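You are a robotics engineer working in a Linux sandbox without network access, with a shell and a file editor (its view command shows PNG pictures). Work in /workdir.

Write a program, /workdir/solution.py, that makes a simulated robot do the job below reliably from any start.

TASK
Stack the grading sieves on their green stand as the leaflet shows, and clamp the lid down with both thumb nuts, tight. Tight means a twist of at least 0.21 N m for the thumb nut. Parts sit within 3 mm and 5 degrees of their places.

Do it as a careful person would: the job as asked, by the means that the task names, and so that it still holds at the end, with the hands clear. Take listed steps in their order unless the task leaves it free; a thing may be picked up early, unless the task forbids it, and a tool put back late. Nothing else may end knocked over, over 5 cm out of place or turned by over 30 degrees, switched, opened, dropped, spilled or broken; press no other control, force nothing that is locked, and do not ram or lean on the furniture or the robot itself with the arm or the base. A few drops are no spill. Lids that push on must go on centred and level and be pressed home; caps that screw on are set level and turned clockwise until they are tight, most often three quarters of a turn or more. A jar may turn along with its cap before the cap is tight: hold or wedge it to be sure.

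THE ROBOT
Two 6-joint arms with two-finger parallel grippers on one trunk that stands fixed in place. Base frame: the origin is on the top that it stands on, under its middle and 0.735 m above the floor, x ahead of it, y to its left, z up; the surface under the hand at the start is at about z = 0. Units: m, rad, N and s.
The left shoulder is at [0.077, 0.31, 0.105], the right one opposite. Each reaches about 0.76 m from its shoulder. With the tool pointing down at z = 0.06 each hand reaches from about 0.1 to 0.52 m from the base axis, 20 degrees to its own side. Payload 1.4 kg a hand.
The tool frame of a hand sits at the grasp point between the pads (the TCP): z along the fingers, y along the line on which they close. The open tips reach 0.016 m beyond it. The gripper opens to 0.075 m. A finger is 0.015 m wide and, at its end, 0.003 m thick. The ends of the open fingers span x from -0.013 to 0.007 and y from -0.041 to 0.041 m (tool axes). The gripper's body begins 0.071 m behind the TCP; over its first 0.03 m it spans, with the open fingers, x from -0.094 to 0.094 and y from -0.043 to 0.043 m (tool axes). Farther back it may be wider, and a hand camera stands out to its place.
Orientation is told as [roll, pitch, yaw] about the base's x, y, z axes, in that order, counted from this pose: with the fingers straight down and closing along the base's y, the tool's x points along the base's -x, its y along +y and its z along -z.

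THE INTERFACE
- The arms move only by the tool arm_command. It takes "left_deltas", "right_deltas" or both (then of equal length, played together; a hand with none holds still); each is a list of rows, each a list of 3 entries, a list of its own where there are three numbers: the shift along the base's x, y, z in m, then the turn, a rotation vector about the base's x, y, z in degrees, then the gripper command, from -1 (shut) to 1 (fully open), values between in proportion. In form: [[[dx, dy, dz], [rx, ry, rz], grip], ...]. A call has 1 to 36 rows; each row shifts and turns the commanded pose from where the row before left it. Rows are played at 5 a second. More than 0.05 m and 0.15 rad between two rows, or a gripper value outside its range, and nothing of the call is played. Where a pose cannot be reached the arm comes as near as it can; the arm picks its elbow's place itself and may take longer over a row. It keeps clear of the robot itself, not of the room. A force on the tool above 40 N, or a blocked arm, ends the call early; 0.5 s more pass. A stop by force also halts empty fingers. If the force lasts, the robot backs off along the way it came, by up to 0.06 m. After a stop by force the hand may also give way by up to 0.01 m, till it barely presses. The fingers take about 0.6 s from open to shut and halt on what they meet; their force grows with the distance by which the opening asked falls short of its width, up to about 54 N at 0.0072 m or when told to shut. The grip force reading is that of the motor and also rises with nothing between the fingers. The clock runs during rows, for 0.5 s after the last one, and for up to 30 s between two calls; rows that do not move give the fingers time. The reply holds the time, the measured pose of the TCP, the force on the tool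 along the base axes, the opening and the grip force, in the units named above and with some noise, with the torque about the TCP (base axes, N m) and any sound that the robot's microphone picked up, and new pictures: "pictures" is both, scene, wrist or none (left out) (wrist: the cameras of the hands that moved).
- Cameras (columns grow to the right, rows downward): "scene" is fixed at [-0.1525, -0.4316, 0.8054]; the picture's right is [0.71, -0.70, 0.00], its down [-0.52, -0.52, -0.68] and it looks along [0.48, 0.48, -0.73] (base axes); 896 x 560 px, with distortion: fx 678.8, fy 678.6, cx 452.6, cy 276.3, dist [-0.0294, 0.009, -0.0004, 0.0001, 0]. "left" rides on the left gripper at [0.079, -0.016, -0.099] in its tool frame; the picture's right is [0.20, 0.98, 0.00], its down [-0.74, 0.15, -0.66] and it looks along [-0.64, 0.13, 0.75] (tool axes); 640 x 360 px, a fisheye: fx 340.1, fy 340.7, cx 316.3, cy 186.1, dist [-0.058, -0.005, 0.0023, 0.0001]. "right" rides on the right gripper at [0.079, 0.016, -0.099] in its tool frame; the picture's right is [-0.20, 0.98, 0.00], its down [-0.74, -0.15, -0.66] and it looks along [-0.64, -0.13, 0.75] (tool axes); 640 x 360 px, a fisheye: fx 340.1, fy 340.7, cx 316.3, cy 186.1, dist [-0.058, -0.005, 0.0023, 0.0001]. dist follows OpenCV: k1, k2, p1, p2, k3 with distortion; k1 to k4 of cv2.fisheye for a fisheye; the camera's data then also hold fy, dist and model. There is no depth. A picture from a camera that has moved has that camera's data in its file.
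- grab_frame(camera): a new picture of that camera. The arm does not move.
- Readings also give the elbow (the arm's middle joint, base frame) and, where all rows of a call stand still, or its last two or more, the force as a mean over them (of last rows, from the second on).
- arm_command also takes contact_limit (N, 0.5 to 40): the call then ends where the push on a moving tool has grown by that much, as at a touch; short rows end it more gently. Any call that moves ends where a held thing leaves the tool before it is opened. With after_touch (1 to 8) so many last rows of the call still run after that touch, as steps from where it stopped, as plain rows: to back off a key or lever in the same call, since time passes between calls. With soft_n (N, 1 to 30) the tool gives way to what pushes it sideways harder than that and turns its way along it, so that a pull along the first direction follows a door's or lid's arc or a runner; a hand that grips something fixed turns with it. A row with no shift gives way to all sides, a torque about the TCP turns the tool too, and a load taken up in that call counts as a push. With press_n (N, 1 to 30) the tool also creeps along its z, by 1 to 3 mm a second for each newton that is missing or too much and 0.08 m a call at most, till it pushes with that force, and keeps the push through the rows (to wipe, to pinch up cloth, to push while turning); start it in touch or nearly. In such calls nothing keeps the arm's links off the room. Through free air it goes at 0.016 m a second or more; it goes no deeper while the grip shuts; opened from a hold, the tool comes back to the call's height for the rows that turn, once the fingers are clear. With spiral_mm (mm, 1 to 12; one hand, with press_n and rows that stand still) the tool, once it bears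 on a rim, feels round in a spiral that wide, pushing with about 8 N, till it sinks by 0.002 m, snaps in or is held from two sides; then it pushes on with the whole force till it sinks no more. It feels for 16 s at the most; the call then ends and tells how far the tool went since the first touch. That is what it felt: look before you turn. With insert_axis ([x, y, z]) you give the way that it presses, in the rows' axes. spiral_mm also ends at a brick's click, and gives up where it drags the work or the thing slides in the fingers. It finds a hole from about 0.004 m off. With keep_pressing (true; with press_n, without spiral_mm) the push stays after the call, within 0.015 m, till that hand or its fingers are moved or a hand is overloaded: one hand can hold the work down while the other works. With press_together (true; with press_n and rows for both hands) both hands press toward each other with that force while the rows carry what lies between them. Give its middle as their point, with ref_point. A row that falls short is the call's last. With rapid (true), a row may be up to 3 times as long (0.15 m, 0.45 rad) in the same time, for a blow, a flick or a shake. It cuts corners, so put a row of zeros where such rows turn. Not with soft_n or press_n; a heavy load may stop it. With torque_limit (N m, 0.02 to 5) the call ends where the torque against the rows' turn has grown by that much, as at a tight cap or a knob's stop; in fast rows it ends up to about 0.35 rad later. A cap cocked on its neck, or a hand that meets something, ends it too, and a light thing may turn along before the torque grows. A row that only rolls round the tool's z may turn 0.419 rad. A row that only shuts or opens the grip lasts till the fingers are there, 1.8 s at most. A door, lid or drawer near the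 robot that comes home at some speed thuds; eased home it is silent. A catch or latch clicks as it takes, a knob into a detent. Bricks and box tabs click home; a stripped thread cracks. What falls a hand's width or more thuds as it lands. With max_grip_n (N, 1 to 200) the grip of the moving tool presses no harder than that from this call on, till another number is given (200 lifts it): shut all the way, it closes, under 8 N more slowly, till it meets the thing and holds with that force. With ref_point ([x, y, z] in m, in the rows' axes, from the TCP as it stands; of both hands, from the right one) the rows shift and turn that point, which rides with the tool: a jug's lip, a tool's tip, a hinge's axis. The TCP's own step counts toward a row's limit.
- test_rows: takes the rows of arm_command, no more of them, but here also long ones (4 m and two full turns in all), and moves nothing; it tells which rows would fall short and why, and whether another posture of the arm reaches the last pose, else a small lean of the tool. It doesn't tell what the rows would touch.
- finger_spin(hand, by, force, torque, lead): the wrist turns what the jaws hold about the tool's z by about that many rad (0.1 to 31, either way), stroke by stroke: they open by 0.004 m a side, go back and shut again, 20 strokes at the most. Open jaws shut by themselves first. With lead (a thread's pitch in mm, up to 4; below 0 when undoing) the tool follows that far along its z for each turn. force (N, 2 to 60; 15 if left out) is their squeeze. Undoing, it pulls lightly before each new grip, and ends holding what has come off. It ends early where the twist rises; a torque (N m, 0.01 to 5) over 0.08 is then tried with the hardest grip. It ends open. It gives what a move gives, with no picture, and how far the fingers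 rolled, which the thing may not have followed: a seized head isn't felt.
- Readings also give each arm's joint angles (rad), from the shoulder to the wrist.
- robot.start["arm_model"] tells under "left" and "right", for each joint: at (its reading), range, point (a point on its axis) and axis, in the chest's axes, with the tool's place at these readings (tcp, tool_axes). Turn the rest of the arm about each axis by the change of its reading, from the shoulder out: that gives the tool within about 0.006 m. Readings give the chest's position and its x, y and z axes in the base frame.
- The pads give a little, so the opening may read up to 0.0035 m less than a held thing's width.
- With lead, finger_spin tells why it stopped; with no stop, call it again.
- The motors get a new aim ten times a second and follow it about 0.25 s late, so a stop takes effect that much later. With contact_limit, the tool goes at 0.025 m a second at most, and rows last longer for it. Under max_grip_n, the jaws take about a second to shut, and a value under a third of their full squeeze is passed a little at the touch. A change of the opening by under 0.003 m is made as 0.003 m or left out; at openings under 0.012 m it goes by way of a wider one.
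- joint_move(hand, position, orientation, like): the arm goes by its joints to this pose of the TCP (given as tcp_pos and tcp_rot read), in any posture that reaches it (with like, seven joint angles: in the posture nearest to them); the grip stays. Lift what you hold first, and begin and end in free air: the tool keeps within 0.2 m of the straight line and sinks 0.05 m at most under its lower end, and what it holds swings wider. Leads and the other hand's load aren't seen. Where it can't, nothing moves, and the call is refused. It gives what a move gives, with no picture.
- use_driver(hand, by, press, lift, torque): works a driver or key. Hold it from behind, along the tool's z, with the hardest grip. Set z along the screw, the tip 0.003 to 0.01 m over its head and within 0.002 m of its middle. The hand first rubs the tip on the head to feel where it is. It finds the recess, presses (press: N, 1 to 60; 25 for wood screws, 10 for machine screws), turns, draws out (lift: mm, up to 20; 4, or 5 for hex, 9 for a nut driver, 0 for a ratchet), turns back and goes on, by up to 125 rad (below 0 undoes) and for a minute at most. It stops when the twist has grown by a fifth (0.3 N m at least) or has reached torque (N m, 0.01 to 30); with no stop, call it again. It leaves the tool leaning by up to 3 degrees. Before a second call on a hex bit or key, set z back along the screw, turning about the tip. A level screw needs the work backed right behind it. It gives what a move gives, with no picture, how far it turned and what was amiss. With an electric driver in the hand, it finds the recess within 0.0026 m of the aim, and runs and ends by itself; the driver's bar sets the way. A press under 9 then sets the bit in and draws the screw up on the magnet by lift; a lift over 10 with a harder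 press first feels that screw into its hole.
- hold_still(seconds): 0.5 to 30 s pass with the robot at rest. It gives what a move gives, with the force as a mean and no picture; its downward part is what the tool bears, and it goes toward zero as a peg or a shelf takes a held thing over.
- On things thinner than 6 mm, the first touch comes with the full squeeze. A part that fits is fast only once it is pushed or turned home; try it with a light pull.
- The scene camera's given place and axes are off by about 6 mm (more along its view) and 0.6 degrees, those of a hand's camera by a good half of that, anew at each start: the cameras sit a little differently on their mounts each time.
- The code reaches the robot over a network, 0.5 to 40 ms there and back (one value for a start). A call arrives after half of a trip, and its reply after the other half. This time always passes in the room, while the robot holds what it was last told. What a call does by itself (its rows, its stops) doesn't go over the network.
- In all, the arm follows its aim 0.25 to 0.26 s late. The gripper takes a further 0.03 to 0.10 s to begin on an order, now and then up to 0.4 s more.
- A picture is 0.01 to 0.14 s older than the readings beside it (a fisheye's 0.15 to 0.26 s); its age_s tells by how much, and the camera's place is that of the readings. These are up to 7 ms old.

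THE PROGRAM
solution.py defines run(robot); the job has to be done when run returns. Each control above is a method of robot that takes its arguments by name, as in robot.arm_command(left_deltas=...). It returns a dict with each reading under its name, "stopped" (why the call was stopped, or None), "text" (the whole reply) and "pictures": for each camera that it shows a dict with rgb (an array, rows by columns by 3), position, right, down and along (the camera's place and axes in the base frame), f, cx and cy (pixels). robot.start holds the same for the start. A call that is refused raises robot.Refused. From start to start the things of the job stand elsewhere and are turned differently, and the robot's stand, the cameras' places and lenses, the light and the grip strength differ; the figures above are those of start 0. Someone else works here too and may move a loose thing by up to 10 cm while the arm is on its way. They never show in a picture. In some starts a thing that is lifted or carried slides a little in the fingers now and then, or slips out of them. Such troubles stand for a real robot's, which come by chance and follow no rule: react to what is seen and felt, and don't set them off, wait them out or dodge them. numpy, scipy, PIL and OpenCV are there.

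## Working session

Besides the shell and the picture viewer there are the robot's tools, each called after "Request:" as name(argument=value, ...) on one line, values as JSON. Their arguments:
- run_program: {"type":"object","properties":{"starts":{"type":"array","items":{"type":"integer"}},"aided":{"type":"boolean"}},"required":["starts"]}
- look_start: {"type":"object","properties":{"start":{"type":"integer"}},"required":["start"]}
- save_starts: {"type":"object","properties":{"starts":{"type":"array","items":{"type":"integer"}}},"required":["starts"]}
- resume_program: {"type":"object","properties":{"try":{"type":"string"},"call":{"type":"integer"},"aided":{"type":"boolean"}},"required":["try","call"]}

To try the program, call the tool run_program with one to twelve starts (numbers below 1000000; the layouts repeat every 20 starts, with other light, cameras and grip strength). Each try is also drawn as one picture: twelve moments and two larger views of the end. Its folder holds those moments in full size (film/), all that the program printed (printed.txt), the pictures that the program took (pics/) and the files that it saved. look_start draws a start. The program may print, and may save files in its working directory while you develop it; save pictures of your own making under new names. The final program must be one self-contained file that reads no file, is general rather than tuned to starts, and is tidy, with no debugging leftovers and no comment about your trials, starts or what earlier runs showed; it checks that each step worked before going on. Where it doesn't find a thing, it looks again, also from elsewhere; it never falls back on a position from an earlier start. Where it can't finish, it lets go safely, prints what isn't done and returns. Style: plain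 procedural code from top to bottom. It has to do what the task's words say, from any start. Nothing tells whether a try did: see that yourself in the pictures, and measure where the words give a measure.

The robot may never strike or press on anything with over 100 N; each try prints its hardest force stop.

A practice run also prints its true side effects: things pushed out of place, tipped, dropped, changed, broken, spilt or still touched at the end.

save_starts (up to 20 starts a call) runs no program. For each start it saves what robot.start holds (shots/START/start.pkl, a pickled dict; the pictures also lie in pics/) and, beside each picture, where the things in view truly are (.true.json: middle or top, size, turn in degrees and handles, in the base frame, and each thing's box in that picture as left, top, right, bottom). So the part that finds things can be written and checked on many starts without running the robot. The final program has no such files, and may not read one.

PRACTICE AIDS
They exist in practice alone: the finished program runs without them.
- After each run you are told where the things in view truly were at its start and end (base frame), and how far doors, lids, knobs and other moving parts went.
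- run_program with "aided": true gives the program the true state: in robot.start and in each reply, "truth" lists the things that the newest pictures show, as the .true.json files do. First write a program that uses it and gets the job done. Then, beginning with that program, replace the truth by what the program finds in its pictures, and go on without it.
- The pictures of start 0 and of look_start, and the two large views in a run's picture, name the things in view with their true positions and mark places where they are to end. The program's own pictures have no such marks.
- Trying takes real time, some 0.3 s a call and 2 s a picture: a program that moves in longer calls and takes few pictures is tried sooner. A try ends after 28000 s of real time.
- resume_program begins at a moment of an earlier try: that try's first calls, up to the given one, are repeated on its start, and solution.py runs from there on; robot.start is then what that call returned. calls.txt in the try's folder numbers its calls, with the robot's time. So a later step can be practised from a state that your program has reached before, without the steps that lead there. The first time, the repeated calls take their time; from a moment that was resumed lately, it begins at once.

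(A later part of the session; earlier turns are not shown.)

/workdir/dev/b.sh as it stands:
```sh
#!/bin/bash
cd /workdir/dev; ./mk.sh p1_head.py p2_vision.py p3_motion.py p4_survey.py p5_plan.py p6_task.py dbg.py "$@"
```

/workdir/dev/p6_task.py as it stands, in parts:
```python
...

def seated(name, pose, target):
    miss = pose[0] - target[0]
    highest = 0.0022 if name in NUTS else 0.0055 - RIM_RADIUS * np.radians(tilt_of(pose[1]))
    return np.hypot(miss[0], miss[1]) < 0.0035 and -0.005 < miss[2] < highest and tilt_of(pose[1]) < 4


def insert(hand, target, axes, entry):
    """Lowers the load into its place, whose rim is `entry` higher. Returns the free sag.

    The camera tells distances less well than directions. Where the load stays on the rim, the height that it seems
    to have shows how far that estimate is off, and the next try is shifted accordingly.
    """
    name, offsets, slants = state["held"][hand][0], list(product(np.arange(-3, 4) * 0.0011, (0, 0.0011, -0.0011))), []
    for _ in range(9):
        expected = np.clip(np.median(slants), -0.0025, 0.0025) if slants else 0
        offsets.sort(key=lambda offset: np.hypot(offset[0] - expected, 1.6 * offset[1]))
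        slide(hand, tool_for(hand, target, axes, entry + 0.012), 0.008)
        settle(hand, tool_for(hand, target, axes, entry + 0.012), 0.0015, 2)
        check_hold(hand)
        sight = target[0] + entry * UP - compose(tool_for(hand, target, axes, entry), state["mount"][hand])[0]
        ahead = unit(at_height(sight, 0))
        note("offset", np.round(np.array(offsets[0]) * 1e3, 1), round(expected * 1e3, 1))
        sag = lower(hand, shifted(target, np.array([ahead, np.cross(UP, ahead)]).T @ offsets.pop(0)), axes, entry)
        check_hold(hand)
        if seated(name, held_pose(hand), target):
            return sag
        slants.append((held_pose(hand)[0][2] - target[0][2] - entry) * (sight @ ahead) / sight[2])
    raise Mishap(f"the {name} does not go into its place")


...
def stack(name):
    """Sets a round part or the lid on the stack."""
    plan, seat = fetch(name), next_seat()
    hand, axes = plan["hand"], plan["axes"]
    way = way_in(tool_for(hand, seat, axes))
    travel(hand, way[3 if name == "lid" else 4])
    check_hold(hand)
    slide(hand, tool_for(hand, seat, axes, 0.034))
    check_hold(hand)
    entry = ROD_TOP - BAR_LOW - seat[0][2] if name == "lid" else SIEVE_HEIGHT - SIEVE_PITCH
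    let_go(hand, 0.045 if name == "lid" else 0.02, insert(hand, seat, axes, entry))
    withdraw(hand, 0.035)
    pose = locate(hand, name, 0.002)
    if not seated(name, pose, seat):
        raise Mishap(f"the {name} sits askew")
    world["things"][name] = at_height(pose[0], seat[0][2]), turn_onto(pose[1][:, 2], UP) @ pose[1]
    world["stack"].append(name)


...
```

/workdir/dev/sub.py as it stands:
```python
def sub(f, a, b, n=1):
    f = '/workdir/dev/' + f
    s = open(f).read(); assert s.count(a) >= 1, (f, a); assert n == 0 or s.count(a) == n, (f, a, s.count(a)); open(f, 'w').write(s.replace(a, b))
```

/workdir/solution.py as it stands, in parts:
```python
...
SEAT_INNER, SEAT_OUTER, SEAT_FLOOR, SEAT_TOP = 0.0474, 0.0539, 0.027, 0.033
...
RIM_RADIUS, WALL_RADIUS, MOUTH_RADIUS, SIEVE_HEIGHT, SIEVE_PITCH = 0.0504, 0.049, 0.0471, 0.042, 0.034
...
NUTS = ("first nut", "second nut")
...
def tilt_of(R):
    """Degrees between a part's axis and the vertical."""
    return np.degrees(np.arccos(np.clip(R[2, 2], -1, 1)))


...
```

```bash
cd /workdir/dev && cat p5_plan.py; cat stats.py
```

```text
# ---------------------------------------------------------------- choosing grips and views
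# A plan is a dict: its rating, the hand, the grip (the tool's pose in the thing's frame) and the tool's axes at the goal.

FEASIBLE, NUT_LEAN = 0.35, 34
OPEN = {"lid": 0.05, **{name: 0.036 for name in ORDER}, **{name: 0.046 for name in NUTS}}
WIDTH = {"lid": (0.021, 0.028), **{name: (0.0015, 0.007) for name in ORDER}, **{name: (0.0245, 0.032) for name in NUTS}}


def rating(hand, poses, gap, skip=()):
    """How well these true poses suit: about 1 with ample room in the joints and around the arm."""
    room = min(arm_room(hand, compose(pose, state["offset"][hand])) for pose in poses)
    if room < 0.06:
        return room
    own = hand_balls(hand, gap, None)
    balls = np.array([np.vstack([placed(own, pose), arm_balls(hand, joints_for(hand, pose))]) for pose in poses])
    wanted = np.minimum(0.003 + 0.17 * np.linalg.norm(balls[0, :, :3] - poses[0][0], axis=1), 0.03)
    leeway = (gaps(balls.reshape(-1, 4), skip).reshape(len(poses), -1) / wanted).min()
    variety = 0.04 * min(state["mishaps"], 3) * chance.normal()
    return min(room / 0.2, leeway, 1) * (1 + variety) + 0.1 * min(room, 0.6) + 0.05 * min(leeway, 2)


def best(plans):
    return max(plans, key=lambda plan: plan["rating"], default={"rating": -1})


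def grip_on(name, yaw, lean, side=1):
    """The tool's pose in a thing's frame: round a sieve's wall (the sieve on that side), the lid's knob or a nut's head."""
    R = tool_rot(yaw, lean)
    if name in ORDER:
        return UP * (SIEVE_HEIGHT - 0.004) + R @ [0.0025, -side * WALL_RADIUS, 0], R
    if name == "lid":
        return UP * (KNOB_TOP - 0.005) + R @ [0.002, 0, 0], R
    return UP * (NUT_MIDDLE + 0.001) - R @ [0.002, 0, 0.009], R


def pick_rating(hand, name, pose, grip):
    tool = compose(pose, grip)
    return rating(hand, [tool, shifted(tool, UP * 0.06)], OPEN[name], [name])


def way_in(pose):
    """From a place on the stand back to where the way in between the rods begins."""
    return [pose] + [shifted(pose, world["stand"][1] @ [-x, 0, 0.034]) for x in (0, 0.035, 0.07, 0.105)]


def next_seat():
    """The pose of the next part of the stack; the lid's is turned so that its holes meet the rods."""
    stand, count = world["stand"], len(world["stack"])
    if count == len(ORDER):
        return at_height(stand[0], SEAT_FLOOR + count * SIEVE_PITCH), stand[1] @ rz(np.pi / 2)
    below = world["things"][world["stack"][-1]] if count else stand
    return at_height((stand[0] + below[0]) / 2, SEAT_FLOOR + count * SIEVE_PITCH), np.eye(3)


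def plan_sieve(name, pose):
    plans, yaws = [], range(-180, 180, 10)
    for hand, side, (lean, liking) in product(SIDE, (1, -1), ((30, 0.0), (38, -0.15), (20, -0.05), (10, -0.2))):
        grips = [grip_on(name, yaw, lean, side) for yaw in yaws]
        picks = [pick_rating(hand, name, pose, grip) for grip in grips]
        if max(picks) > FEASIBLE:
            puts = [rating(hand, way_in(compose(next_seat(), grip)), 0.02, [name]) for grip in grips]
            plans.append({"rating": min(max(picks), max(puts)) + liking, "hand": hand, "grip": grips[np.argmax(picks)], "axes": grips[np.argmax(puts)][1]})
    return best(plans)


def plan_lid(name, pose):
    plans, seat = [], next_seat()
    for hand, yaw, (lean, liking) in product(SIDE, range(-180, 1, 10), ((30, 0.0), (38, -0.1), (23, -0.05))):
        goal = compose(seat, grip_on(name, yaw, lean))
        put = rating(hand, way_in(goal)[:4], 0.045, [name])
        for grip in (grip_on(name, yaw, lean), grip_on(name, yaw + 180, lean)) if put > FEASIBLE else ():
            score = min(put, pick_rating(hand, name, pose, grip)) + liking - abs(yaw + 90) / 600
            plans.append({"rating": score, "hand": hand, "grip": grip, "axes": goal[1]})
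    return best(plans)


def on_rod(k, z):
    return at_height(rod_foot(k), z), np.eye(3)


def stroke_range(hand, k, lean=NUT_LEAN):
    """The yaws at which a hand can begin and end a clockwise stroke at rod k, and one at which it can come from above."""
    skip = [k] + [name for name in NUTS if world["rods"].get(-k) != name]

    def suits(yaw, height):
        return rating(hand, [compose(on_rod(k, THREAD_START + height), grip_on(NUTS[0], yaw, lean))], OPEN[NUTS[0]], skip)

    yaws = bearing(hand, rod_foot(k)) + np.arange(60, -61, -5)
    run = max((list(run) for good, run in groupby(yaws, key=lambda yaw: suits(yaw, 0) > 0.5) if good), key=len, default=[])
    entries = [yaw for yaw in run[2:] if suits(yaw, 0.03) > 0.4]
    return (run[0], run[-1], entries[min(1, len(entries) - 1)]) if entries else (0, 0, 0)


def plan_nut(name, pose):
    plans, k = [], next(k for k in (-1, 1) if k not in world["rods"])
    for hand, (lean, liking) in product(SIDE, ((NUT_LEAN, 0.0), (26, -0.1), (40, -0.15))):
        _, last, entry = stroke_range(hand, k, lean)
        for yaw in range(-180, 180, 10) if entry - last >= 30 else ():
            grip = grip_on(name, yaw, lean)
            plans.append({"rating": pick_rating(hand, name, pose, grip) + liking, "hand": hand, "grip": grip,
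                          "axes": tool_rot(entry, lean), "rod": k, "last": last + 5})
    return best(plans)


def plan_for(name, pose):
    return (plan_sieve if name in ORDER else plan_lid if name == "lid" else plan_nut)(name, pose)


def lying(name, p, R):
    """The pose of a thing with these axes that touches the board at this place."""
    if name in NUTS:
        return resting_nut(p, R, BOARD_TOP)
    return at_height(p, BOARD_TOP + RIM_RADIUS * np.hypot(R[0, 2], R[1, 2])), R


def free_spots(name):
    """Places on the board with room for this thing, those in the middle of the arms' reach first."""
    room = 0.09 if name == "lid" else 0.06 if name in ORDER else 0.04
    spots = [world["board"][0] + world["board"][1] @ [x, y, 0] for x, y in product(np.arange(-0.09, 0.091, 0.03), np.arange(-0.34, 0.341, 0.04))]
    others = [(pose[0], 0.02 if other in NUTS else 0.085 if other == "lid" else RIM_RADIUS) for other, pose in world["things"].items() if other != name]
    spots = [p for p in spots if box_gap(p[None], world["stand"], PLATE_HALF, 1)[0] > room
             and all(np.linalg.norm((p - q)[:2]) > room + size for q, size in others)]
    return sorted(spots, key=lambda p: np.linalg.norm(p - [0.28, 0.25 * (name in NUTS), 0]))


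def plan_put_down(hand, name, grip, spots):
    """How a hand with this grip can lay the thing down as upright as may be: a plan with the thing's pose."""
    plans, axis = [], grip[1].T @ UP
    for spot, yaw, lean in product(spots, range(-120, 121, 30), (None, 35, 15, -5, -25)):
        R = tool_rot(bearing(hand, spot) + yaw, lean or 0)
        R = turn_onto(R @ axis, UP) @ R if lean is None else R
        pose = lying(name, spot, R @ grip[1].T)
        if name in NUTS or lean is None:
            score = pick_rating(hand, name, pose, grip)
            plans.append({"rating": min(score, 0.9) - tilt_of(pose[1]) / 400 if score > FEASIBLE else -1, "pose": pose})
    return best(plans)


def plan_relay(name, pose):
    """A way to take a thing that no hand can bring to its place at once, and lay it where or how it is easier to take."""
    picks, spots = [], free_spots(name)[:8]
    for hand, lean, side in product(SIDE, range(-30, 181, 15) if name in NUTS else (-10, 10, 30), (1, -1) if name in ORDER else (1,)):
        grips = [grip_on(name, yaw, lean, side) for yaw in range(-180, 180, 15)]
        picks.append(best({"rating": pick_rating(hand, name, pose, grip), "hand": hand, "grip": grip} for grip in grips))
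    plans = []
    for pick in picks:
        put = plan_put_down(pick["hand"], name, pick["grip"], spots) if pick["rating"] > FEASIBLE else {"rating": -1}
        if put["rating"] > 0:
            plans.append({**pick, "rating": put["rating"] + 0.1 * pick["rating"], "pose": put["pose"]})
    return best(plans)


def plan_view(point, distance):
    """A hand and a pose from which its camera has a free view of the point."""
    plans = []
    solids = [solid for name, pose in world["things"].items() if name in world["stack"] for solid in solids_of(name, pose)]
    for hand, yaw, lean in product(SIDE, range(-90, 91, 15), (-10, 5, 20, 35)):
        place, axes = state["mount"][hand]
        R = tool_rot(bearing(hand, point) + yaw, lean)
        eye = point - R @ unit(axes[:, 2] - 0.25 * axes[:, 1]) * distance
        pose = eye - R @ place, R
        room = arm_room(hand, compose(pose, state["offset"][hand]))
        if room > 0.08 and not hidden(eye, point + np.array([[0, 0.02, 0], [0, -0.02, 0], [0.02, 0, 0], [-0.02, 0, 0]]), solids).any():
            leeway = gaps(np.vstack([placed(hand_balls(hand, 0.075, None), pose), arm_balls(hand, joints_for(hand, pose))])).min()
            score = min(room / 0.2, leeway / 0.035, 1) - abs(yaw) / 500 - abs(lean - 20) / 200 + 0.03 * min(state["mishaps"], 4) * chance.normal()
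            plans.append({"rating": score - np.linalg.norm(point - arm_foot(hand)) / 2, "hand": hand, "pose": pose})
    return best(plans)
import glob,re,sys
for d in sorted(glob.glob(f'/workdir/runs/{sys.argv[1]}_*')):
    L=open(d+'/trace.txt').read().split('\n'); cur=None; out={}; tw=[]
    for i,l in enumerate(L):
        m=re.match(r'>> (stack|start_nut|put_down) c\d+ t[\d.]+ (.*)',l)
        if m: cur=m.group(2) if m.group(1)!='put_down' else None; last=m.group(2) if cur else last
        if l.startswith('>> insert'): cur=last
        if 'h/miss/sag' in l and cur:
            m=re.search(r'\| [a-z ]+ \[ *([-\d.]+) +([-\d.]+) +([-\d.]+) *\] tilt ([\d.]+)',L[i+1])
            seat={'pan':27,'fine':61,'medium':95,'coarse':129,'lid':163}.get(cur,187)
            z=float(m.group(3))-seat if m else 99
            out.setdefault(cur,[]).append(f'{z:.1f}'+(f'/{m.group(4)}' if m and float(m.group(4))>1.5 else ''))
        m=re.match(r'   tighten (\w)\w+ nut \[(.*)\]',l)
        if m: v=sorted(map(float,m.group(2).split())); tw.append(f'{m.group(1)}{len(v)-2}:{v[-2]:.2f},{v[-1]:.2f}'.replace('0.','.'))
    print(d.split('start')[1],' | '.join(k[:3]+' '+' '.join(v[:12]) for k,v in out.items()),'\n     ',*tw)
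```

```bash
cd /workdir/dev && python3 - <<'E'
from sub import sub
sub('p6_task.py', '''    highest = 0.0022 if name in NUTS else 0.0055 - RIM_RADIUS * np.radians(tilt_of(pose[1]))
''', '''    highest = 0.0022 if name in NUTS else rim_height(name) - 0.0025 - RIM_RADIUS * np.radians(tilt_of(pose[1]))
''')
sub('p6_task.py', '''def seated(name, pose, target):
''', '''def rim_height(name):
    """How deep a round part or the lid sinks into what is under it."""
    return SEAT_TOP - SEAT_FLOOR if name == "pan" else SIEVE_HEIGHT - SIEVE_PITCH


def seated(name, pose, target):
''')
sub('p6_task.py', '''if name == "lid" else SIEVE_HEIGHT - SIEVE_PITCH
    let_go''', '''if name == "lid" else rim_height(name)
    let_go''')
sub('p6_task.py', '1.6 * offset[1]', '1.9 * offset[1]')
E
./b.sh && grep -n "rim_height" ../solution.py
```

```text
1520:def rim_height(name):
1527:    highest = 0.0022 if name in NUTS else rim_height(name) - 0.0025 - RIM_RADIUS * np.radians(tilt_of(pose[1]))
1613:    entry = ROD_TOP - BAR_LOW - seat[0][2] if name == "lid" else rim_height(name)
```

Request:
run_program(starts=[100,101,102,103,104,105,106,107,108,109,110,111])

```text
start 100: the program ran to its end; ended at 757 s after 511 calls; force stops 0; side effects: none; picture: runs/025_start100/film.png
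truly, at the start (base frame, m): catch pan middle [0.281, -0.074, 0.03], turned -90.0 degrees; fine sieve middle [0.303, 0.426, 0.03], turned 32.0 degrees; medium sieve middle [0.337, -0.286, 0.03], turned 20.0 degrees; coarse sieve middle [0.281, 0.266, 0.03], turned -90.0 degrees; clamp lid middle [0.441, -0.109, 0.03], turned -78.0 degrees; thumb nut middle [0.488, 0.386, 0.018], turned 18.0 degrees; thumb nut middle [0.389, 0.248, 0.018], turned -149.0 degrees; sieve work board middle [0.351, 0.096, 0.005], turned -90.0 degrees; sieve stand middle [0.391, 0.096, 0.101], turned -90.0 degrees; sieve leaflet middle [0.626, 0.029, 0.133], turned -89.0 degrees
truly, at the end (base frame, m): catch pan middle [0.392, 0.096, 0.048], turned -89.0 degrees; fine sieve middle [0.393, 0.096, 0.082], turned -29.0 degrees; medium sieve middle [0.392, 0.096, 0.116], turned 32.0 degrees; coarse sieve middle [0.392, 0.097, 0.15], turned -152.0 degrees; clamp lid middle [0.391, 0.097, 0.183], turned -90.0 degrees; thumb nut middle [0.391, 0.166, 0.189], turned 67.0 degrees; thumb nut middle [0.391, 0.026, 0.189], turned 133.0 degrees
c8 Trying again: the pan is not where it was.
c426 The grader is stacked and both nuts are tight.
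c426 ! calls 426 looks 84 real 740 s

start 101: the program ran to its end; ended at 851 s after 573 calls; force stops 0; side effects: none; picture: runs/025_start101/film.png
truly, at the start (base frame, m): catch pan middle [0.231, -0.024, 0.03], turned -90.0 degrees; fine sieve middle [0.251, 0.475, 0.03], turned 134.0 degrees; medium sieve middle [0.219, -0.218, 0.03], turned 130.0 degrees; coarse sieve middle [0.231, 0.316, 0.03], turned -90.0 degrees; clamp lid middle [0.391, -0.059, 0.03], turned -78.0 degrees; thumb nut middle [0.236, 0.17, 0.018], turned -46.0 degrees; thumb nut middle [0.459, 0.309, 0.014], turned 84.0 degrees; sieve stand middle [0.341, 0.146, 0.101], turned -90.0 degrees; sieve work board middle [0.301, 0.146, 0.005], turned -90.0 degrees; sieve leaflet middle [0.571, 0.015, 0.133], turned -90.0 degrees; mill work board middle [0.406, 0.146, -0.225], turned -90.0 degrees
truly, at the end (base frame, m): catch pan middle [0.342, 0.146, 0.048], turned -61.0 degrees; fine sieve middle [0.342, 0.145, 0.082], turned 52.0 degrees; medium sieve middle [0.342, 0.145, 0.116], turned 114.0 degrees; coarse sieve middle [0.341, 0.145, 0.15], turned 163.0 degrees; clamp lid middle [0.34, 0.146, 0.183], turned -90.0 degrees; thumb nut middle [0.341, 0.076, 0.189], turned -111.0 degrees; thumb nut middle [0.341, 0.216, 0.189], turned 12.0 degrees; sieve work board middle [0.301, 0.146, 0.005], turned -90.0 degrees; sieve stand middle [0.341, 0.146, 0.101], turned -90.0 degrees
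c150 Trying again: the coarse is not where it was.
c259 Trying again: the first nut is not where it was.
c473 The grader is stacked and both nuts are tight.
c473 ! calls 473 looks 98 real 852 s

start 102: the program ran to its end; ended at 886 s after 547 calls; force stops 0; side effects: none; picture: runs/025_start102/film.png
truly, at the start (base frame, m): catch pan middle [0.231, -0.124, 0.03], turned -90.0 degrees; fine sieve middle [0.348, 0.376, 0.03], turned -95.0 degrees; medium sieve middle [0.24, -0.263, 0.03], turned 142.0 degrees; coarse sieve middle [0.231, 0.216, 0.03], turned -90.0 degrees; clamp lid middle [0.391, -0.159, 0.03], turned -78.0 degrees; thumb nut middle [0.23, 0.132, 0.018], turned -145.0 degrees; thumb nut middle [0.491, 0.232, 0.009], turned -175.0 degrees; sieve leaflet middle [0.571, -0.107, 0.133], turned -89.0 degrees; sieve stand middle [0.341, 0.046, 0.101], turned -90.0 degrees; sieve work board middle [0.301, 0.046, 0.005], turned -90.0 degrees
truly, at the end (base frame, m): catch pan middle [0.342, 0.046, 0.048], turned -52.0 degrees; fine sieve middle [0.342, 0.047, 0.082], turned -157.0 degrees; medium sieve middle [0.342, 0.047, 0.116], turned -126.0 degrees; coarse sieve middle [0.341, 0.046, 0.15], turned -161.0 degrees; clamp lid middle [0.341, 0.045, 0.183], turned -90.0 degrees; thumb nut middle [0.341, -0.024, 0.189], turned 157.0 degrees; thumb nut middle [0.341, 0.116, 0.189], turned -179.0 degrees
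c222 Trying again: the first nut is not where it was.
c225 Trying again: the first nut is not where it was.
c227 Trying again: the first nut is not where it was.
c230 Trying again: the first nut is not where it was.
c449 The grader is stacked and both nuts are tight.
c449 ! calls 449 looks 94 real 821 s

start 103: the program ran to its end; ended at 702 s after 480 calls; force stops 0; side effects: none; picture: runs/025_start103/film.png
truly, at the start (base frame, m): catch pan middle [0.231, 0.026, 0.03], turned -90.0 degrees; fine sieve middle [0.381, 0.522, 0.03], turned 115.0 degrees; medium sieve middle [0.241, -0.105, 0.03], turned 95.0 degrees; coarse sieve middle [0.231, 0.366, 0.03], turned -90.0 degrees; clamp lid middle [0.36, -0.058, 0.03], turned 89.0 degrees; thumb nut middle [0.239, 0.485, 0.018], turned -177.0 degrees; thumb nut middle [0.425, 0.365, 0.018], turned 148.0 degrees; sieve work board middle [0.301, 0.196, 0.005], turned -90.0 degrees; sieve stand middle [0.341, 0.196, 0.101], turned -90.0 degrees
truly, at the end (base frame, m): catch pan middle [0.341, 0.196, 0.048], turned -100.0 degrees; fine sieve middle [0.341, 0.197, 0.082], turned -27.0 degrees; medium sieve middle [0.341, 0.196, 0.116], turned 154.0 degrees; coarse sieve middle [0.341, 0.196, 0.15], turned -92.0 degrees; clamp lid middle [0.341, 0.196, 0.183], turned 90.0 degrees; thumb nut middle [0.341, 0.126, 0.189], turned 59.0 degrees; thumb nut middle [0.341, 0.266, 0.189], turned 153.0 degrees; sieve work board middle [0.301, 0.196, 0.005], turned -90.0 degrees; sieve stand middle [0.341, 0.196, 0.101], turned -90.0 degrees
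c402 The grader is stacked and both nuts are tight.
c402 ! calls 402 looks 77 real 741 s

start 104: the program ran to its end; ended at 691 s after 463 calls; force stops 0; side effects: none; picture: runs/025_start104/film.png
truly, at the start (base frame, m): catch pan middle [0.231, 0.026, 0.03], turned -90.0 degrees; fine sieve middle [0.324, 0.563, 0.03], turned 55.0 degrees; medium sieve middle [0.257, -0.203, 0.03], turned 117.0 degrees; coarse sieve middle [0.231, 0.366, 0.03], turned -90.0 degrees; clamp lid middle [0.391, -0.009, 0.03], turned -78.0 degrees; thumb nut middle [0.439, 0.486, 0.018], turned 94.0 degrees; thumb nut middle [0.384, 0.324, 0.018], turned -34.0 degrees; sieve work board middle [0.301, 0.196, 0.005], turned -90.0 degrees; sieve stand middle [0.341, 0.196, 0.101], turned -90.0 degrees; sieve leaflet middle [0.57, 0.048, 0.133], turned -90.0 degrees
truly, at the end (base frame, m): catch pan middle [0.342, 0.196, 0.048], turned -83.0 degrees; fine sieve middle [0.342, 0.196, 0.082], turned -34.0 degrees; medium sieve middle [0.342, 0.196, 0.116], turned 155.0 degrees; coarse sieve middle [0.341, 0.196, 0.15], turned -129.0 degrees; clamp lid middle [0.341, 0.196, 0.183], turned -90.0 degrees; thumb nut middle [0.341, 0.126, 0.189], turned -45.0 degrees; thumb nut middle [0.341, 0.266, 0.189], turned 3.0 degrees; sieve work board middle [0.301, 0.196, 0.005], turned -90.0 degrees; sieve stand middle [0.341, 0.196, 0.101], turned -90.0 degrees
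c14 Trying again: the pan is not where it was.
c383 The grader is stacked and both nuts are tight.
c383 ! calls 383 looks 79 real 708 s

start 105: the program ran to its end; ended at 793 s after 540 calls; force stops 0; side effects: none; picture: runs/025_start105/film.png
truly, at the start (base frame, m): catch pan middle [0.231, -0.024, 0.03], turned -90.0 degrees; fine sieve middle [0.387, 0.463, 0.03], turned -170.0 degrees; medium sieve middle [0.21, -0.208, 0.03], turned 111.0 degrees; coarse sieve middle [0.231, 0.316, 0.03], turned -90.0 degrees; clamp lid middle [0.391, -0.059, 0.03], turned -78.0 degrees; thumb nut middle [0.342, 0.347, 0.018], turned -168.0 degrees; thumb nut middle [0.435, 0.198, 0.018], turned 103.0 degrees; sieve stand middle [0.341, 0.146, 0.101], turned -90.0 degrees; sieve work board middle [0.301, 0.146, 0.005], turned -90.0 degrees; sieve leaflet middle [0.574, 0.03, 0.133], turned -91.0 degrees
truly, at the end (base frame, m): catch pan middle [0.342, 0.146, 0.048], turned -52.0 degrees; fine sieve middle [0.343, 0.145, 0.082], turned 128.0 degrees; medium sieve middle [0.342, 0.146, 0.116], turned 85.0 degrees; coarse sieve middle [0.342, 0.146, 0.15], turned -108.0 degrees; clamp lid middle [0.342, 0.146, 0.183], turned -90.0 degrees; thumb nut middle [0.341, 0.216, 0.189], turned 168.0 degrees; thumb nut middle [0.341, 0.076, 0.189], turned 149.0 degrees; sieve work board middle [0.301, 0.146, 0.005], turned -90.0 degrees; sieve stand middle [0.341, 0.146, 0.101], turned -90.0 degrees
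c167 Trying again: the lid is not where it was.
c446 The grader is stacked and both nuts are tight.
c446 ! calls 446 looks 90 real 796 s

start 106: the program ran to its end; ended at 748 s after 513 calls; force stops 0; side effects: none; picture: runs/025_start106/film.png
truly, at the start (base frame, m): catch pan middle [0.287, -0.092, 0.03], turned 74.0 degrees; fine sieve middle [0.341, 0.42, 0.03], turned 40.0 degrees; medium sieve middle [0.287, -0.261, 0.03], turned 64.0 degrees; coarse sieve middle [0.324, 0.253, 0.03], turned -89.0 degrees; clamp lid middle [0.441, -0.109, 0.03], turned -78.0 degrees; thumb nut middle [0.453, 0.373, 0.018], turned 72.0 degrees; thumb nut middle [0.556, 0.266, 0.009], turned 62.0 degrees; sieve leaflet middle [0.625, -0.032, 0.133], turned -91.0 degrees; sieve work board middle [0.351, 0.096, 0.005], turned -90.0 degrees; sieve stand middle [0.391, 0.096, 0.101], turned -90.0 degrees
truly, at the end (base frame, m): catch pan middle [0.392, 0.095, 0.048], turned 102.0 degrees; fine sieve middle [0.392, 0.096, 0.082], turned -23.0 degrees; medium sieve middle [0.391, 0.096, 0.116], turned 177.0 degrees; coarse sieve middle [0.391, 0.097, 0.15], turned -151.0 degrees; clamp lid middle [0.391, 0.097, 0.183], turned -91.0 degrees; thumb nut middle [0.391, 0.026, 0.189], turned -28.0 degrees; thumb nut middle [0.391, 0.166, 0.189], turned 30.0 degrees
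c128 Trying again: the coarse is not where it was.
c428 The grader is stacked and both nuts are tight.
c428 ! calls 428 looks 84 real 751 s

start 107: the program ran to its end; ended at 975 s after 729 calls; force stops 0; side effects: none; picture: runs/025_start107/film.png
truly, at the start (base frame, m): catch pan middle [0.305, -0.083, 0.03], turned 88.0 degrees; fine sieve middle [0.382, 0.432, 0.03], turned 178.0 degrees; medium sieve middle [0.262, -0.253, 0.03], turned 156.0 degrees; coarse sieve middle [0.317, 0.292, 0.03], turned -65.0 degrees; clamp lid middle [0.441, -0.109, 0.03], turned -78.0 degrees; thumb nut middle [0.294, 0.121, 0.018], turned -29.0 degrees; thumb nut middle [0.509, 0.239, 0.013], turned 118.0 degrees; sieve stand middle [0.391, 0.096, 0.101], turned -90.0 degrees; sieve work board middle [0.351, 0.096, 0.005], turned -90.0 degrees; sieve leaflet middle [0.621, -0.008, 0.133], turned -89.0 degrees
truly, at the end (base frame, m): catch pan middle [0.392, 0.096, 0.048], turned 79.0 degrees; fine sieve middle [0.393, 0.096, 0.082], turned 118.0 degrees; medium sieve middle [0.392, 0.096, 0.116], turned -123.0 degrees; coarse sieve middle [0.391, 0.096, 0.15], turned -105.0 degrees; clamp lid middle [0.391, 0.097, 0.183], turned -90.0 degrees; thumb nut middle [0.391, 0.026, 0.189], turned -167.0 degrees; thumb nut middle [0.391, 0.166, 0.189], turned -163.0 degrees
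c20 Trying again: the pan is not where it was.
c347 Trying again: the first nut does not go into its place.
c610 The grader is stacked and both nuts are tight.
c610 ! calls 610 looks 117 real 1021 s

start 108: the program ran to its end; ended at 737 s after 518 calls; force stops 0; side effects: none; picture: runs/025_start108/film.png
truly, at the start (base frame, m): catch pan middle [0.236, -0.057, 0.03], turned -76.0 degrees; fine sieve middle [0.338, 0.513, 0.03], turned -154.0 degrees; medium sieve middle [0.298, -0.253, 0.03], turned 52.0 degrees; coarse sieve middle [0.231, 0.316, 0.03], turned -90.0 degrees; clamp lid middle [0.391, -0.059, 0.03], turned -78.0 degrees; thumb nut middle [0.429, 0.375, 0.018], turned -8.0 degrees; thumb nut middle [0.495, 0.291, 0.009], turned -93.0 degrees; sieve work board middle [0.301, 0.146, 0.005], turned -90.0 degrees; sieve stand middle [0.341, 0.146, 0.101], turned -90.0 degrees; sieve leaflet middle [0.569, 0.046, 0.133], turned -89.0 degrees
truly, at the end (base frame, m): catch pan middle [0.342, 0.146, 0.048], turned -107.0 degrees; fine sieve middle [0.343, 0.145, 0.082], turned 122.0 degrees; medium sieve middle [0.344, 0.146, 0.116], turned 89.0 degrees; coarse sieve middle [0.342, 0.146, 0.15], turned -163.0 degrees; clamp lid middle [0.342, 0.146, 0.183], turned -90.0 degrees; thumb nut middle [0.341, 0.076, 0.189], turned -121.0 degrees; thumb nut middle [0.341, 0.216, 0.189], turned -18.0 degrees; sieve work board middle [0.301, 0.146, 0.005], turned -90.0 degrees; sieve stand middle [0.341, 0.146, 0.101], turned -90.0 degrees
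c8 Trying again: the pan is not where it was.
c432 The grader is stacked and both nuts are tight.
c432 ! calls 432 looks 83 real 768 s

start 109: the program ran to its end; ended at 811 s after 551 calls; force stops 0; side effects: none; picture: runs/025_start109/film.png
truly, at the start (base frame, m): catch pan middle [0.245, -0.137, 0.03], turned 170.0 degrees; fine sieve middle [0.256, 0.41, 0.03], turned -31.0 degrees; medium sieve middle [0.269, -0.329, 0.03], turned 86.0 degrees; coarse sieve middle [0.274, 0.208, 0.03], turned 2.0 degrees; clamp lid middle [0.391, -0.159, 0.03], turned -78.0 degrees; thumb nut middle [0.412, 0.297, 0.018], turned 96.0 degrees; thumb nut middle [0.459, 0.231, 0.013], turned -23.0 degrees; sieve stand middle [0.341, 0.046, 0.101], turned -90.0 degrees; sieve leaflet middle [0.566, -0.074, 0.133], turned -90.0 degrees; sieve work board middle [0.301, 0.046, 0.005], turned -90.0 degrees
truly, at the end (base frame, m): catch pan middle [0.342, 0.046, 0.048], turned -129.0 degrees; fine sieve middle [0.342, 0.046, 0.082], turned -163.0 degrees; medium sieve middle [0.342, 0.045, 0.116], turned -149.0 degrees; coarse sieve middle [0.341, 0.046, 0.15], turned -124.0 degrees; clamp lid middle [0.342, 0.045, 0.183], turned -90.0 degrees; thumb nut middle [0.341, -0.024, 0.189], turned -30.0 degrees; thumb nut middle [0.341, 0.116, 0.189], turned -151.0 degrees
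c117 Trying again: the coarse is not where it was.
c461 The grader is stacked and both nuts are tight.
c461 ! calls 461 looks 87 real 811 s

start 110: the program ran to its end; ended at 740 s after 500 calls; force stops 0; side effects: none; picture: runs/025_start110/film.png
truly, at the start (base frame, m): catch pan middle [0.281, -0.074, 0.03], turned -90.0 degrees; fine sieve middle [0.413, 0.415, 0.03], turned -88.0 degrees; medium sieve middle [0.286, -0.203, 0.03], turned -74.0 degrees; coarse sieve middle [0.281, 0.266, 0.03], turned -90.0 degrees; clamp lid middle [0.441, -0.109, 0.03], turned -78.0 degrees; thumb nut middle [0.405, 0.308, 0.018], turned 83.0 degrees; thumb nut middle [0.41, 0.217, 0.018], turned -13.0 degrees; sieve stand middle [0.391, 0.096, 0.101], turned -90.0 degrees; sieve work board middle [0.351, 0.096, 0.005], turned -90.0 degrees; sieve leaflet middle [0.617, -0.04, 0.133], turned -90.0 degrees
truly, at the end (base frame, m): catch pan middle [0.392, 0.096, 0.048], turned -19.0 degrees; fine sieve middle [0.392, 0.097, 0.082], turned -150.0 degrees; medium sieve middle [0.392, 0.098, 0.116], turned -44.0 degrees; coarse sieve middle [0.392, 0.097, 0.15], turned -148.0 degrees; clamp lid middle [0.391, 0.097, 0.183], turned -91.0 degrees; thumb nut middle [0.391, 0.026, 0.189], turned 58.0 degrees; thumb nut middle [0.391, 0.166, 0.189], turned 75.0 degrees
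c213 Trying again: the first nut is not where it was.
c415 The grader is stacked and both nuts are tight.
c415 ! calls 415 looks 84 real 745 s

start 111: the program ran to its end; ended at 705 s after 473 calls; force stops 0; side effects: none; picture: runs/025_start111/film.png
truly, at the start (base frame, m): catch pan middle [0.244, -0.027, 0.03], turned 85.0 degrees; fine sieve middle [0.443, 0.373, 0.03], turned -96.0 degrees; medium sieve middle [0.263, -0.223, 0.03], turned -174.0 degrees; coarse sieve middle [0.231, 0.316, 0.03], turned -90.0 degrees; clamp lid middle [0.391, -0.059, 0.03], turned -78.0 degrees; thumb nut middle [0.313, 0.306, 0.018], turned -169.0 degrees; thumb nut middle [0.386, 0.28, 0.018], turned -5.0 degrees; sieve stand middle [0.341, 0.146, 0.101], turned -90.0 degrees; sieve work board middle [0.301, 0.146, 0.005], turned -90.0 degrees; sieve leaflet middle [0.573, 0.044, 0.133], turned -90.0 degrees
truly, at the end (base frame, m): catch pan middle [0.342, 0.145, 0.048], turned 108.0 degrees; fine sieve middle [0.341, 0.146, 0.082], turned -148.0 degrees; medium sieve middle [0.341, 0.146, 0.116], turned 129.0 degrees; coarse sieve middle [0.341, 0.147, 0.15], turned -109.0 degrees; clamp lid middle [0.34, 0.146, 0.183], turned -90.0 degrees; thumb nut middle [0.341, 0.216, 0.189], turned -99.0 degrees; thumb nut middle [0.341, 0.076, 0.189], turned -60.0 degrees; sieve work board middle [0.301, 0.146, 0.005], turned -90.0 degrees; sieve stand middle [0.341, 0.146, 0.101], turned -90.0 degrees
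c187 Trying again: the first nut is not where it was.
c393 The grader is stacked and both nuts are tight.
c393 ! calls 393 looks 78 real 710 s
```

```bash
cd /workdir && python3 dev/stats.py 025; echo; awk '/>> start_nut/{f=1} f{print} /c24[0-9]/{if(f) n++} n>3{exit}' runs/025_start102/trace.txt | cut -c1-260 | head -70
```

```text
100 pan 0.5 | fin 0.7 | med 0.6 | coa 0.5 | lid 0.8 | fir 6.2 0.2 | sec 7.4 1.1 
      f9:.35,.44 s11:.20,.21 s8:.40,.45 f2:.36,.37
101 pan 0.4 | fin 0.8 | med -0.5 | coa 0.6 | lid 0.2 | fir 0.6 | sec 7.3 0.8 
      f7:.41,.47 s12:.24,.29 s9:.40,.55 f2:.42,.51
102 pan 2.4 | fin 1.1 | med 1.2 | coa 1.0 | lid 2.3 | fir 7.9 2.0 | sec 0.6 
      f8:.04,.04 f8:.34,.36 s10:.10,.13 s8:.35,.41 f3:.54,.56
103 pan 0.3 | fin 0.4 | med 0.6 | coa 1.8 | lid 1.9 | fir 5.6 -0.2 | sec 0.8 
      f10:.04,.10 f11:.25,.26 f3:.44,.45 s11:.20,.22 s8:.36,.40 f3:.49,.58
104 pan 0.4 | fin 0.3 | med 0.7 | coa 0.7 | lid 1.1 | fir 0.3 | sec 1.0 
      f10:.05,.06 f9:.40,.48 s10:.35,.36 f2:.44,.47
105 pan 0.6 | fin 0.7 | med 0.3 | coa 0.1 | lid 1.7 | fir 0.4 | sec 0.6 
      f10:.20,.23 f2:.34,.36 s10:.17,.19 s8:.35,.36 f3:.54,.57
106 pan 0.7 | fin 0.5 | med 1.5 | coa 0.8 | lid 1.1 | fir 0.1 | sec 7.2 6.4 1.1 
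      f7:.36,.36 s12:.21,.24 s5:.43,.47 f6:.59,.64
107 pan 6.4 0.4 | fin 0.6 | med 0.7 | coa 0.3 | lid 1.9 | fir 6.1 6.0 6.0 6.1 6.2 6.0 3.6 6.1 6.1 0.2 | sec 7.1 0.9 
      f8:.04,.04 f9:.24,.30 f3:.44,.44 s11:.22,.22 s6:.37,.44 f5:.43,.55
108 pan 0.5 | fin 0.4 | med 4.7 | coa 1.0 | lid 2.9 | fir 5.8 5.8 0.0 | sec 0.5 
      f9:.07,.09 f6:.36,.40 s9:.17,.18 s11:.35,.44 f2:.40,.58
109 pan 0.2 | fin 0.9 | med 0.6 | coa 0.8 | lid 0.8 | fir 0.0 | sec 7.3 7.3 0.7 
      f8:.04,.05 f10:.39,.49 s10:.16,.18 s10:.60,.65 f4:.46,.54
110 pan 0.5 | fin 0.7 | med 1.0 | coa 0.7 | lid 0.4 | fir 0.3 | sec 6.8 0.6 
      f7:.37,.39 s10:.15,.17 s6:.36,.45 f2:.47,.51
111 pan 0.6 | fin 0.3 | med 1.0 | coa 1.1 | lid 0.8 | fir 0.2 | sec 0.9/1.6 
      f12:.27,.31 f2:.38,.59 s12:.21,.26 s6:.39,.40 f3:.48,.48

>> start_nut c219 t386.9 first nut
>> find c219 t386.9 first nut
>> study_nut c219 t386.9 first nut
>> look_at c219 t386.9
   look49 c222 l ok d [0.1 1.  0.2] [-0.1 -0.2  0.2] sd [0.4 0.3 0.3] board:98/0.99 plate:56/0.55 seat:20/0.80 rods:32/0.88 pan:36/0.69 fine:59/0.97 medium:29/0.79
   nut 3 0.58 55 [464.2 233.2   9.4]<yaw 0 tilt 3>
Trying again: the first nut is not where it was.
>> recover c222 t400.3
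>> start_nut c222 t400.3 first nut
>> find c222 t400.3 first nut
>> study_nut c222 t400.3 first nut
>> look_at c222 t400.3
   look50 c225 l ok d [2.3 0.6 1.9] [ 0.  -0.1  0.1] sd [1.1 1.7 1.1] board:53/1.00
Trying again: the first nut is not where it was.
>> recover c225 t409.6
>> start_nut c225 t409.6 first nut
>> find c225 t409.6 first nut
   nut 3 0.81 37 [231.8 134.7   9. ]<yaw -0 tilt 3>
>> study_nut c225 t409.6 first nut
>> look_at c225 t409.6
   look51 c227 l ok d [ 0.2  0.2 -0.4] [-0.1  0.  -0.1] sd [0.4 0.3 0.3] board:97/0.99 plate:66/0.61 seat:16/0.81 rods:26/0.96 pan:26/0.65 fine:45/0.98 medium:21/0.95
   nut 2 0.70 41 [462.8 230.    9.4]<yaw 0 tilt 2>
Trying again: the first nut is not where it was.
>> recover c227 t418.0
>> start_nut c227 t418.0 first nut
>> find c227 t418.0 first nut
>> study_nut c227 t418.0 first nut
>> look_at c227 t418.0
   look52 c230 l ok d [-1.  -1.7  1.8] [-0.1  0.  -0.1] sd [0.4 0.9 0.3] board:57/1.00 plate:23/0.96 seat:4/1.00 pan:12/0.58 fine:3/1.00
Trying again: the first nut is not where it was.
>> recover c230 t426.4
>> start_nut c230 t426.4 first nut
>> find c230 t426.4 first nut
   nut 3 0.82 37 [231.7 134.8   9. ]<yaw -0 tilt 3>
>> study_nut c230 t426.4 first nut
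>> look_at c230 t426.4
   look53 c233 l ok d [-0.2  0.1 -0.1] [ 0.  0. -0.] sd [0.4 0.2 0.2] board:98/0.98 plate:65/0.49 seat:16/0.75 rods:26/1.00 pan:27/0.59 fine:46/0.98 medium:22/0.95
   nut 3 0.87 85 [231.8 135.1   8.5]<yaw -0 tilt 3>
   plan first nut {rating: 0.98, hand: right, grip: [-1.7 -2.9 21.8]<yaw 60 tilt 146>, axes: <yaw 84 tilt 146>, rod: -1, last: -5.51}
>> pick c233 t435.5 first nut
   look54 c237 r ok d [ 1.8 -0.6 -2.1] [-0.1 -0.2 -0.2] sd [0.2 0.2 0.1] board:75/0.99 plate:53/0.64 seat:20/0.95 rods:26/0.96 pan:30/0.60 fine:45/0.89 medium:42/0.88 coarse:15/1.00 first nut:90/0.94 | first nut [232.  134.7   8.5] tilt 2.9
   look55 c241 r ok d [ 0.4  0.1 -0.5] [-0.1  0.   0.1] sd [0.2 0.2 0.1] board:72/0.94 plate:53/0.64 seat:16/1.00 rods:16/1.00 pan:26/0.62 fine:42/0.86 medium:17/0.94 first nut:93/0.92 | first nut [232.1 134.5   8.7] tilt 2.6
   look56 c249 r ok d [-0.8  0.3 -0.4] [-0.   0.   0.1] sd [0.2 0.2 0.1] board:73/0.99 plate:55/0.65 seat:20/0.95 rods:30/0.90 pan:30/0.63 fine:45/0.89 medium:42/0.86 coarse:14/1.00 first nut:66/0.97 | first nut [230.9 131.1  61.7] tilt 2.6
   look57 c252 r ok d [-0.7 -1.3  2.5] [-0.3  0.1 -0.3] sd [0.2 0.3 0.3] board:65/0.95 plate:12/0.83 rods:9/0.89 tips:14/0.79 pan:6/0.33 fine:24/0.38 medium:52/0.77 coarse:44/0.86 lid:126/0.72 first nut:66/0.88 | first nut [341.8 -26.9 219. ] tilt 1.0
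>> insert c252 t474.9 right
   look58 c256 r ok d [ 0.2  0.  -0.5] [-0.   0.1 -0. ] sd [0.1 0.3 0.2] board:60/0.95 plate:13/0.77 rods:13/1.00 tips:12/0.92 pan:6/0.33 fine:28/0.50 medium:60/0.78 coarse:49/0.84 lid:125/0.74 first nut:66/0.91 | first nut [343.5 -22.4 204.5] tilt 0.7
   offset [0. 0.] 0.00
     lower c262 p [343.2 -22.6 215.6] lag [-0.1 -0.9  3. ] [ 0.3  0.1 -0.1] F [1.3, 0.5, 2.6] T [-0.06, 0.01, 0.02] open 0.0288 55.7
        h/miss/sag 16.8/0.2/2.9 13.0/0.8/3.6 10.9/0.5/2.7 8.1/0.3/2.8 7.9/0.8/-0.1 7.7/0.8/-3.0
   look59 c263 r ok d [ 0.2 -0.1  0.3] [ 0.  -0.  -0.1] sd [0.1 0.3 0.2] board:58/0.97 plate:13/0.85 rods:14/0.86 tips:12/0.75 pan:7/0.43 fine:32/0.53 medium:60/0.80 coarse:51/0.82 lid:122/0.77 first nut:67/0.84 | first nut [344.5 -20.4 194.9] tilt 0.8
   look60 c266 r ok d [-0.1  0.1  0. ] [ 0.1 -0.  -0. ] sd [0.1 0.3 0.2] board:59/0.95 plate:11/0.82 rods:12/1.00 tips:12/0.75 pan:6/0.17 fine:24/0.42 medium:54/0.80 coarse:49/0.82 lid:127/0.76 first nut:65/0.89 | first nut [343.5 -21.1 206.2] tilt 0.6
   offset [-2.2  0. ] -2.50
     lower c274 p [342.3 -24.7 209.2] lag [-1.1 -1.6  2.2] [ 0.1  0.6 -1. ] F [2.1, 0.6, 4.5] T [-0.18, 0.47, -0.01] open 0.0288 55.9
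        h/miss/sag 14.2/1.0/2.8 10.6/0.4/3.3 7.7/0.8/3.8 7.7/0.3/3.8 4.6/0.5/3.8 3.1/0.3/2.2 1.6/0.1/0.7 1.4/0.5/-2.2
   look61 c275 r ok d [ 0.6 -0.2  0.3] [-0.   0.1 -0.1] sd [0.1 0.3 0.2] board:60/0.97 plate:17/0.82 rods:18/1.00 tips:7/0.86 pan:10/0.50 fine:44/0.66 medium:60/0.82 coarse:53/0.77 lid:114/0.73 first nut:66/0.73 | first nut [343.5 -23.7 189. ] tilt 1.0
   look62 c278 r ok d [-1.1  0.5  0.3] [ 0.  -0.3 -0. ] sd [0.2 0.1 0.1] board:50/0.96 rods:27/1.00 tips:24/0.50 medium:4/0.25 coarse:12/0.08 lid:195/0.91 first nut:91/0.92 | first nut [344.5 -21.3 186.7] tilt 0.0
>> run_down c278 t504.1 -1
   look63 c282 l ok d [-0.7 -1.9 -2.4] [0.5 0.3 0. ] sd [0.2 0.2 0.2] board:42/0.95 rods:24/0.79 tips:19/0.63 medium:6/0.00 coarse:14/0.29 lid:194/0.92 first nut:93/0.90 | first nut [344.5 -21.2 186.2] tilt 0.0
   look64 c286 l ok d [ 0.3  0.1 -0.3] [ 0.  -0.1 -0.1] sd [0.2 0.1 0.1] board:38/0.95 plate:2/0.50 rods:21/1.00 tips:24/0.46 fine:12/0.00 medium:35/0.69 coarse:53/0.26 lid:203/0.90 first nut:89/0.92 | first nut [344.8 -20.8 186.7] tilt 0.0
   look65 c288 l ok d [-1.2 -0.7 -0.2] [ 0.1  0.1 -0.2] sd [0.2 0.1 0.1] board:58/0.90 rods:38/0.97 tips:21/0.52 coarse:18/0.22 lid:192/0.90 first nut:92/0.92 | first nut [345.  -21.2 186.6] tilt 0.0
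   look66 c290 l ok d [-0.9 -0.4  0.5] [ 0.1 -0.1  0.1] sd [0.2 0.2 0.1] board:58/0.97 rods:2/1.00 tips:7/0.86 lid:118/0.93 first nut:89/0.91 | first nut [344.2 -21.4 187. ] tilt 0.0
   look67 c292 l ok d [ 1.1 -1.   0. ] [ 0.1  0.  -0.1] sd [0.1 0.4 0.2] board:64/0.97 tips:6/0.50 lid:85/0.93 first nut:91/0.88 | first nut [344.3 -20.1 187.8] tilt 0.0
   sweep [[-0.1, -2.1, -2.5], [0.7, 0.1, 1.3], [0.3, -1.5, -2.0], [1.2, -1.2, -2.5]] [-0.06, 0.03, 0.04, 0.05]
   look68 c298 l ok d [ 0.5  0.1 -0.2] [ 0.   0.1 -0. ] sd [0.2 0.1 0.1] board:42/0.95 plate:4/0.75 rods:22/1.00 tips:23/0.48 fine:14/0.07 medium:43/0.72 coarse:53/0.32 lid:206/0.94 first nut:93/0.97 | first nut [344.4 -20.8 185.6] tilt 0.0
   run first nut 4 185.55 lag [0.5 1.7 1.5]
   look69 c303 l ok d [0.2 0.2 0.1] [-0. -0. -0.] sd [0.2 0.1 0.1] board:49/0.94 plate:4/0.50 rods:29/0.90 tips:23/0.57 fine:14/0.07 medium:44/0.75 coarse:54/0.35 lid:202/0.89 first nut:89/0.90 | first nut [344.7 -20.8 184.1] tilt 0.0
   run first nut 4 184.07 lag [-0.3  1.4  1.4]
   look70 c309 l ok d [-0.1 -0.1 -0.1] [0. 0. 0.] sd [0.2 0.1 0.1] board:50/0.94 plate:5/0.60 rods:23/0.96 tips:21/0.33 pan:1/0.00 fine:15/0.13 medium:45/0.73 coarse:55/0.31 lid:199/0.89 first nut:92/0.91 | first nut [344.5 -20.8 182.7] tilt 0.0
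   run first nut 4 182.72 lag [-0.   1.2  1.1]
   look71 c312 l ok d [ 0.1 -0.1 -0.1] [-0.   0.   0.1] sd [0.2 0.1 0.1] board:55/0.95 plate:6/0.67 rods:30/0.80 tips:21/0.38 pan:1/0.00 fine:16/0.12 medium:46/0.76 coarse:55/0.33 lid:196/0.86 first nut:90/0.94 | first nut [344.5 -20.8 182. ] tilt 0.0
```

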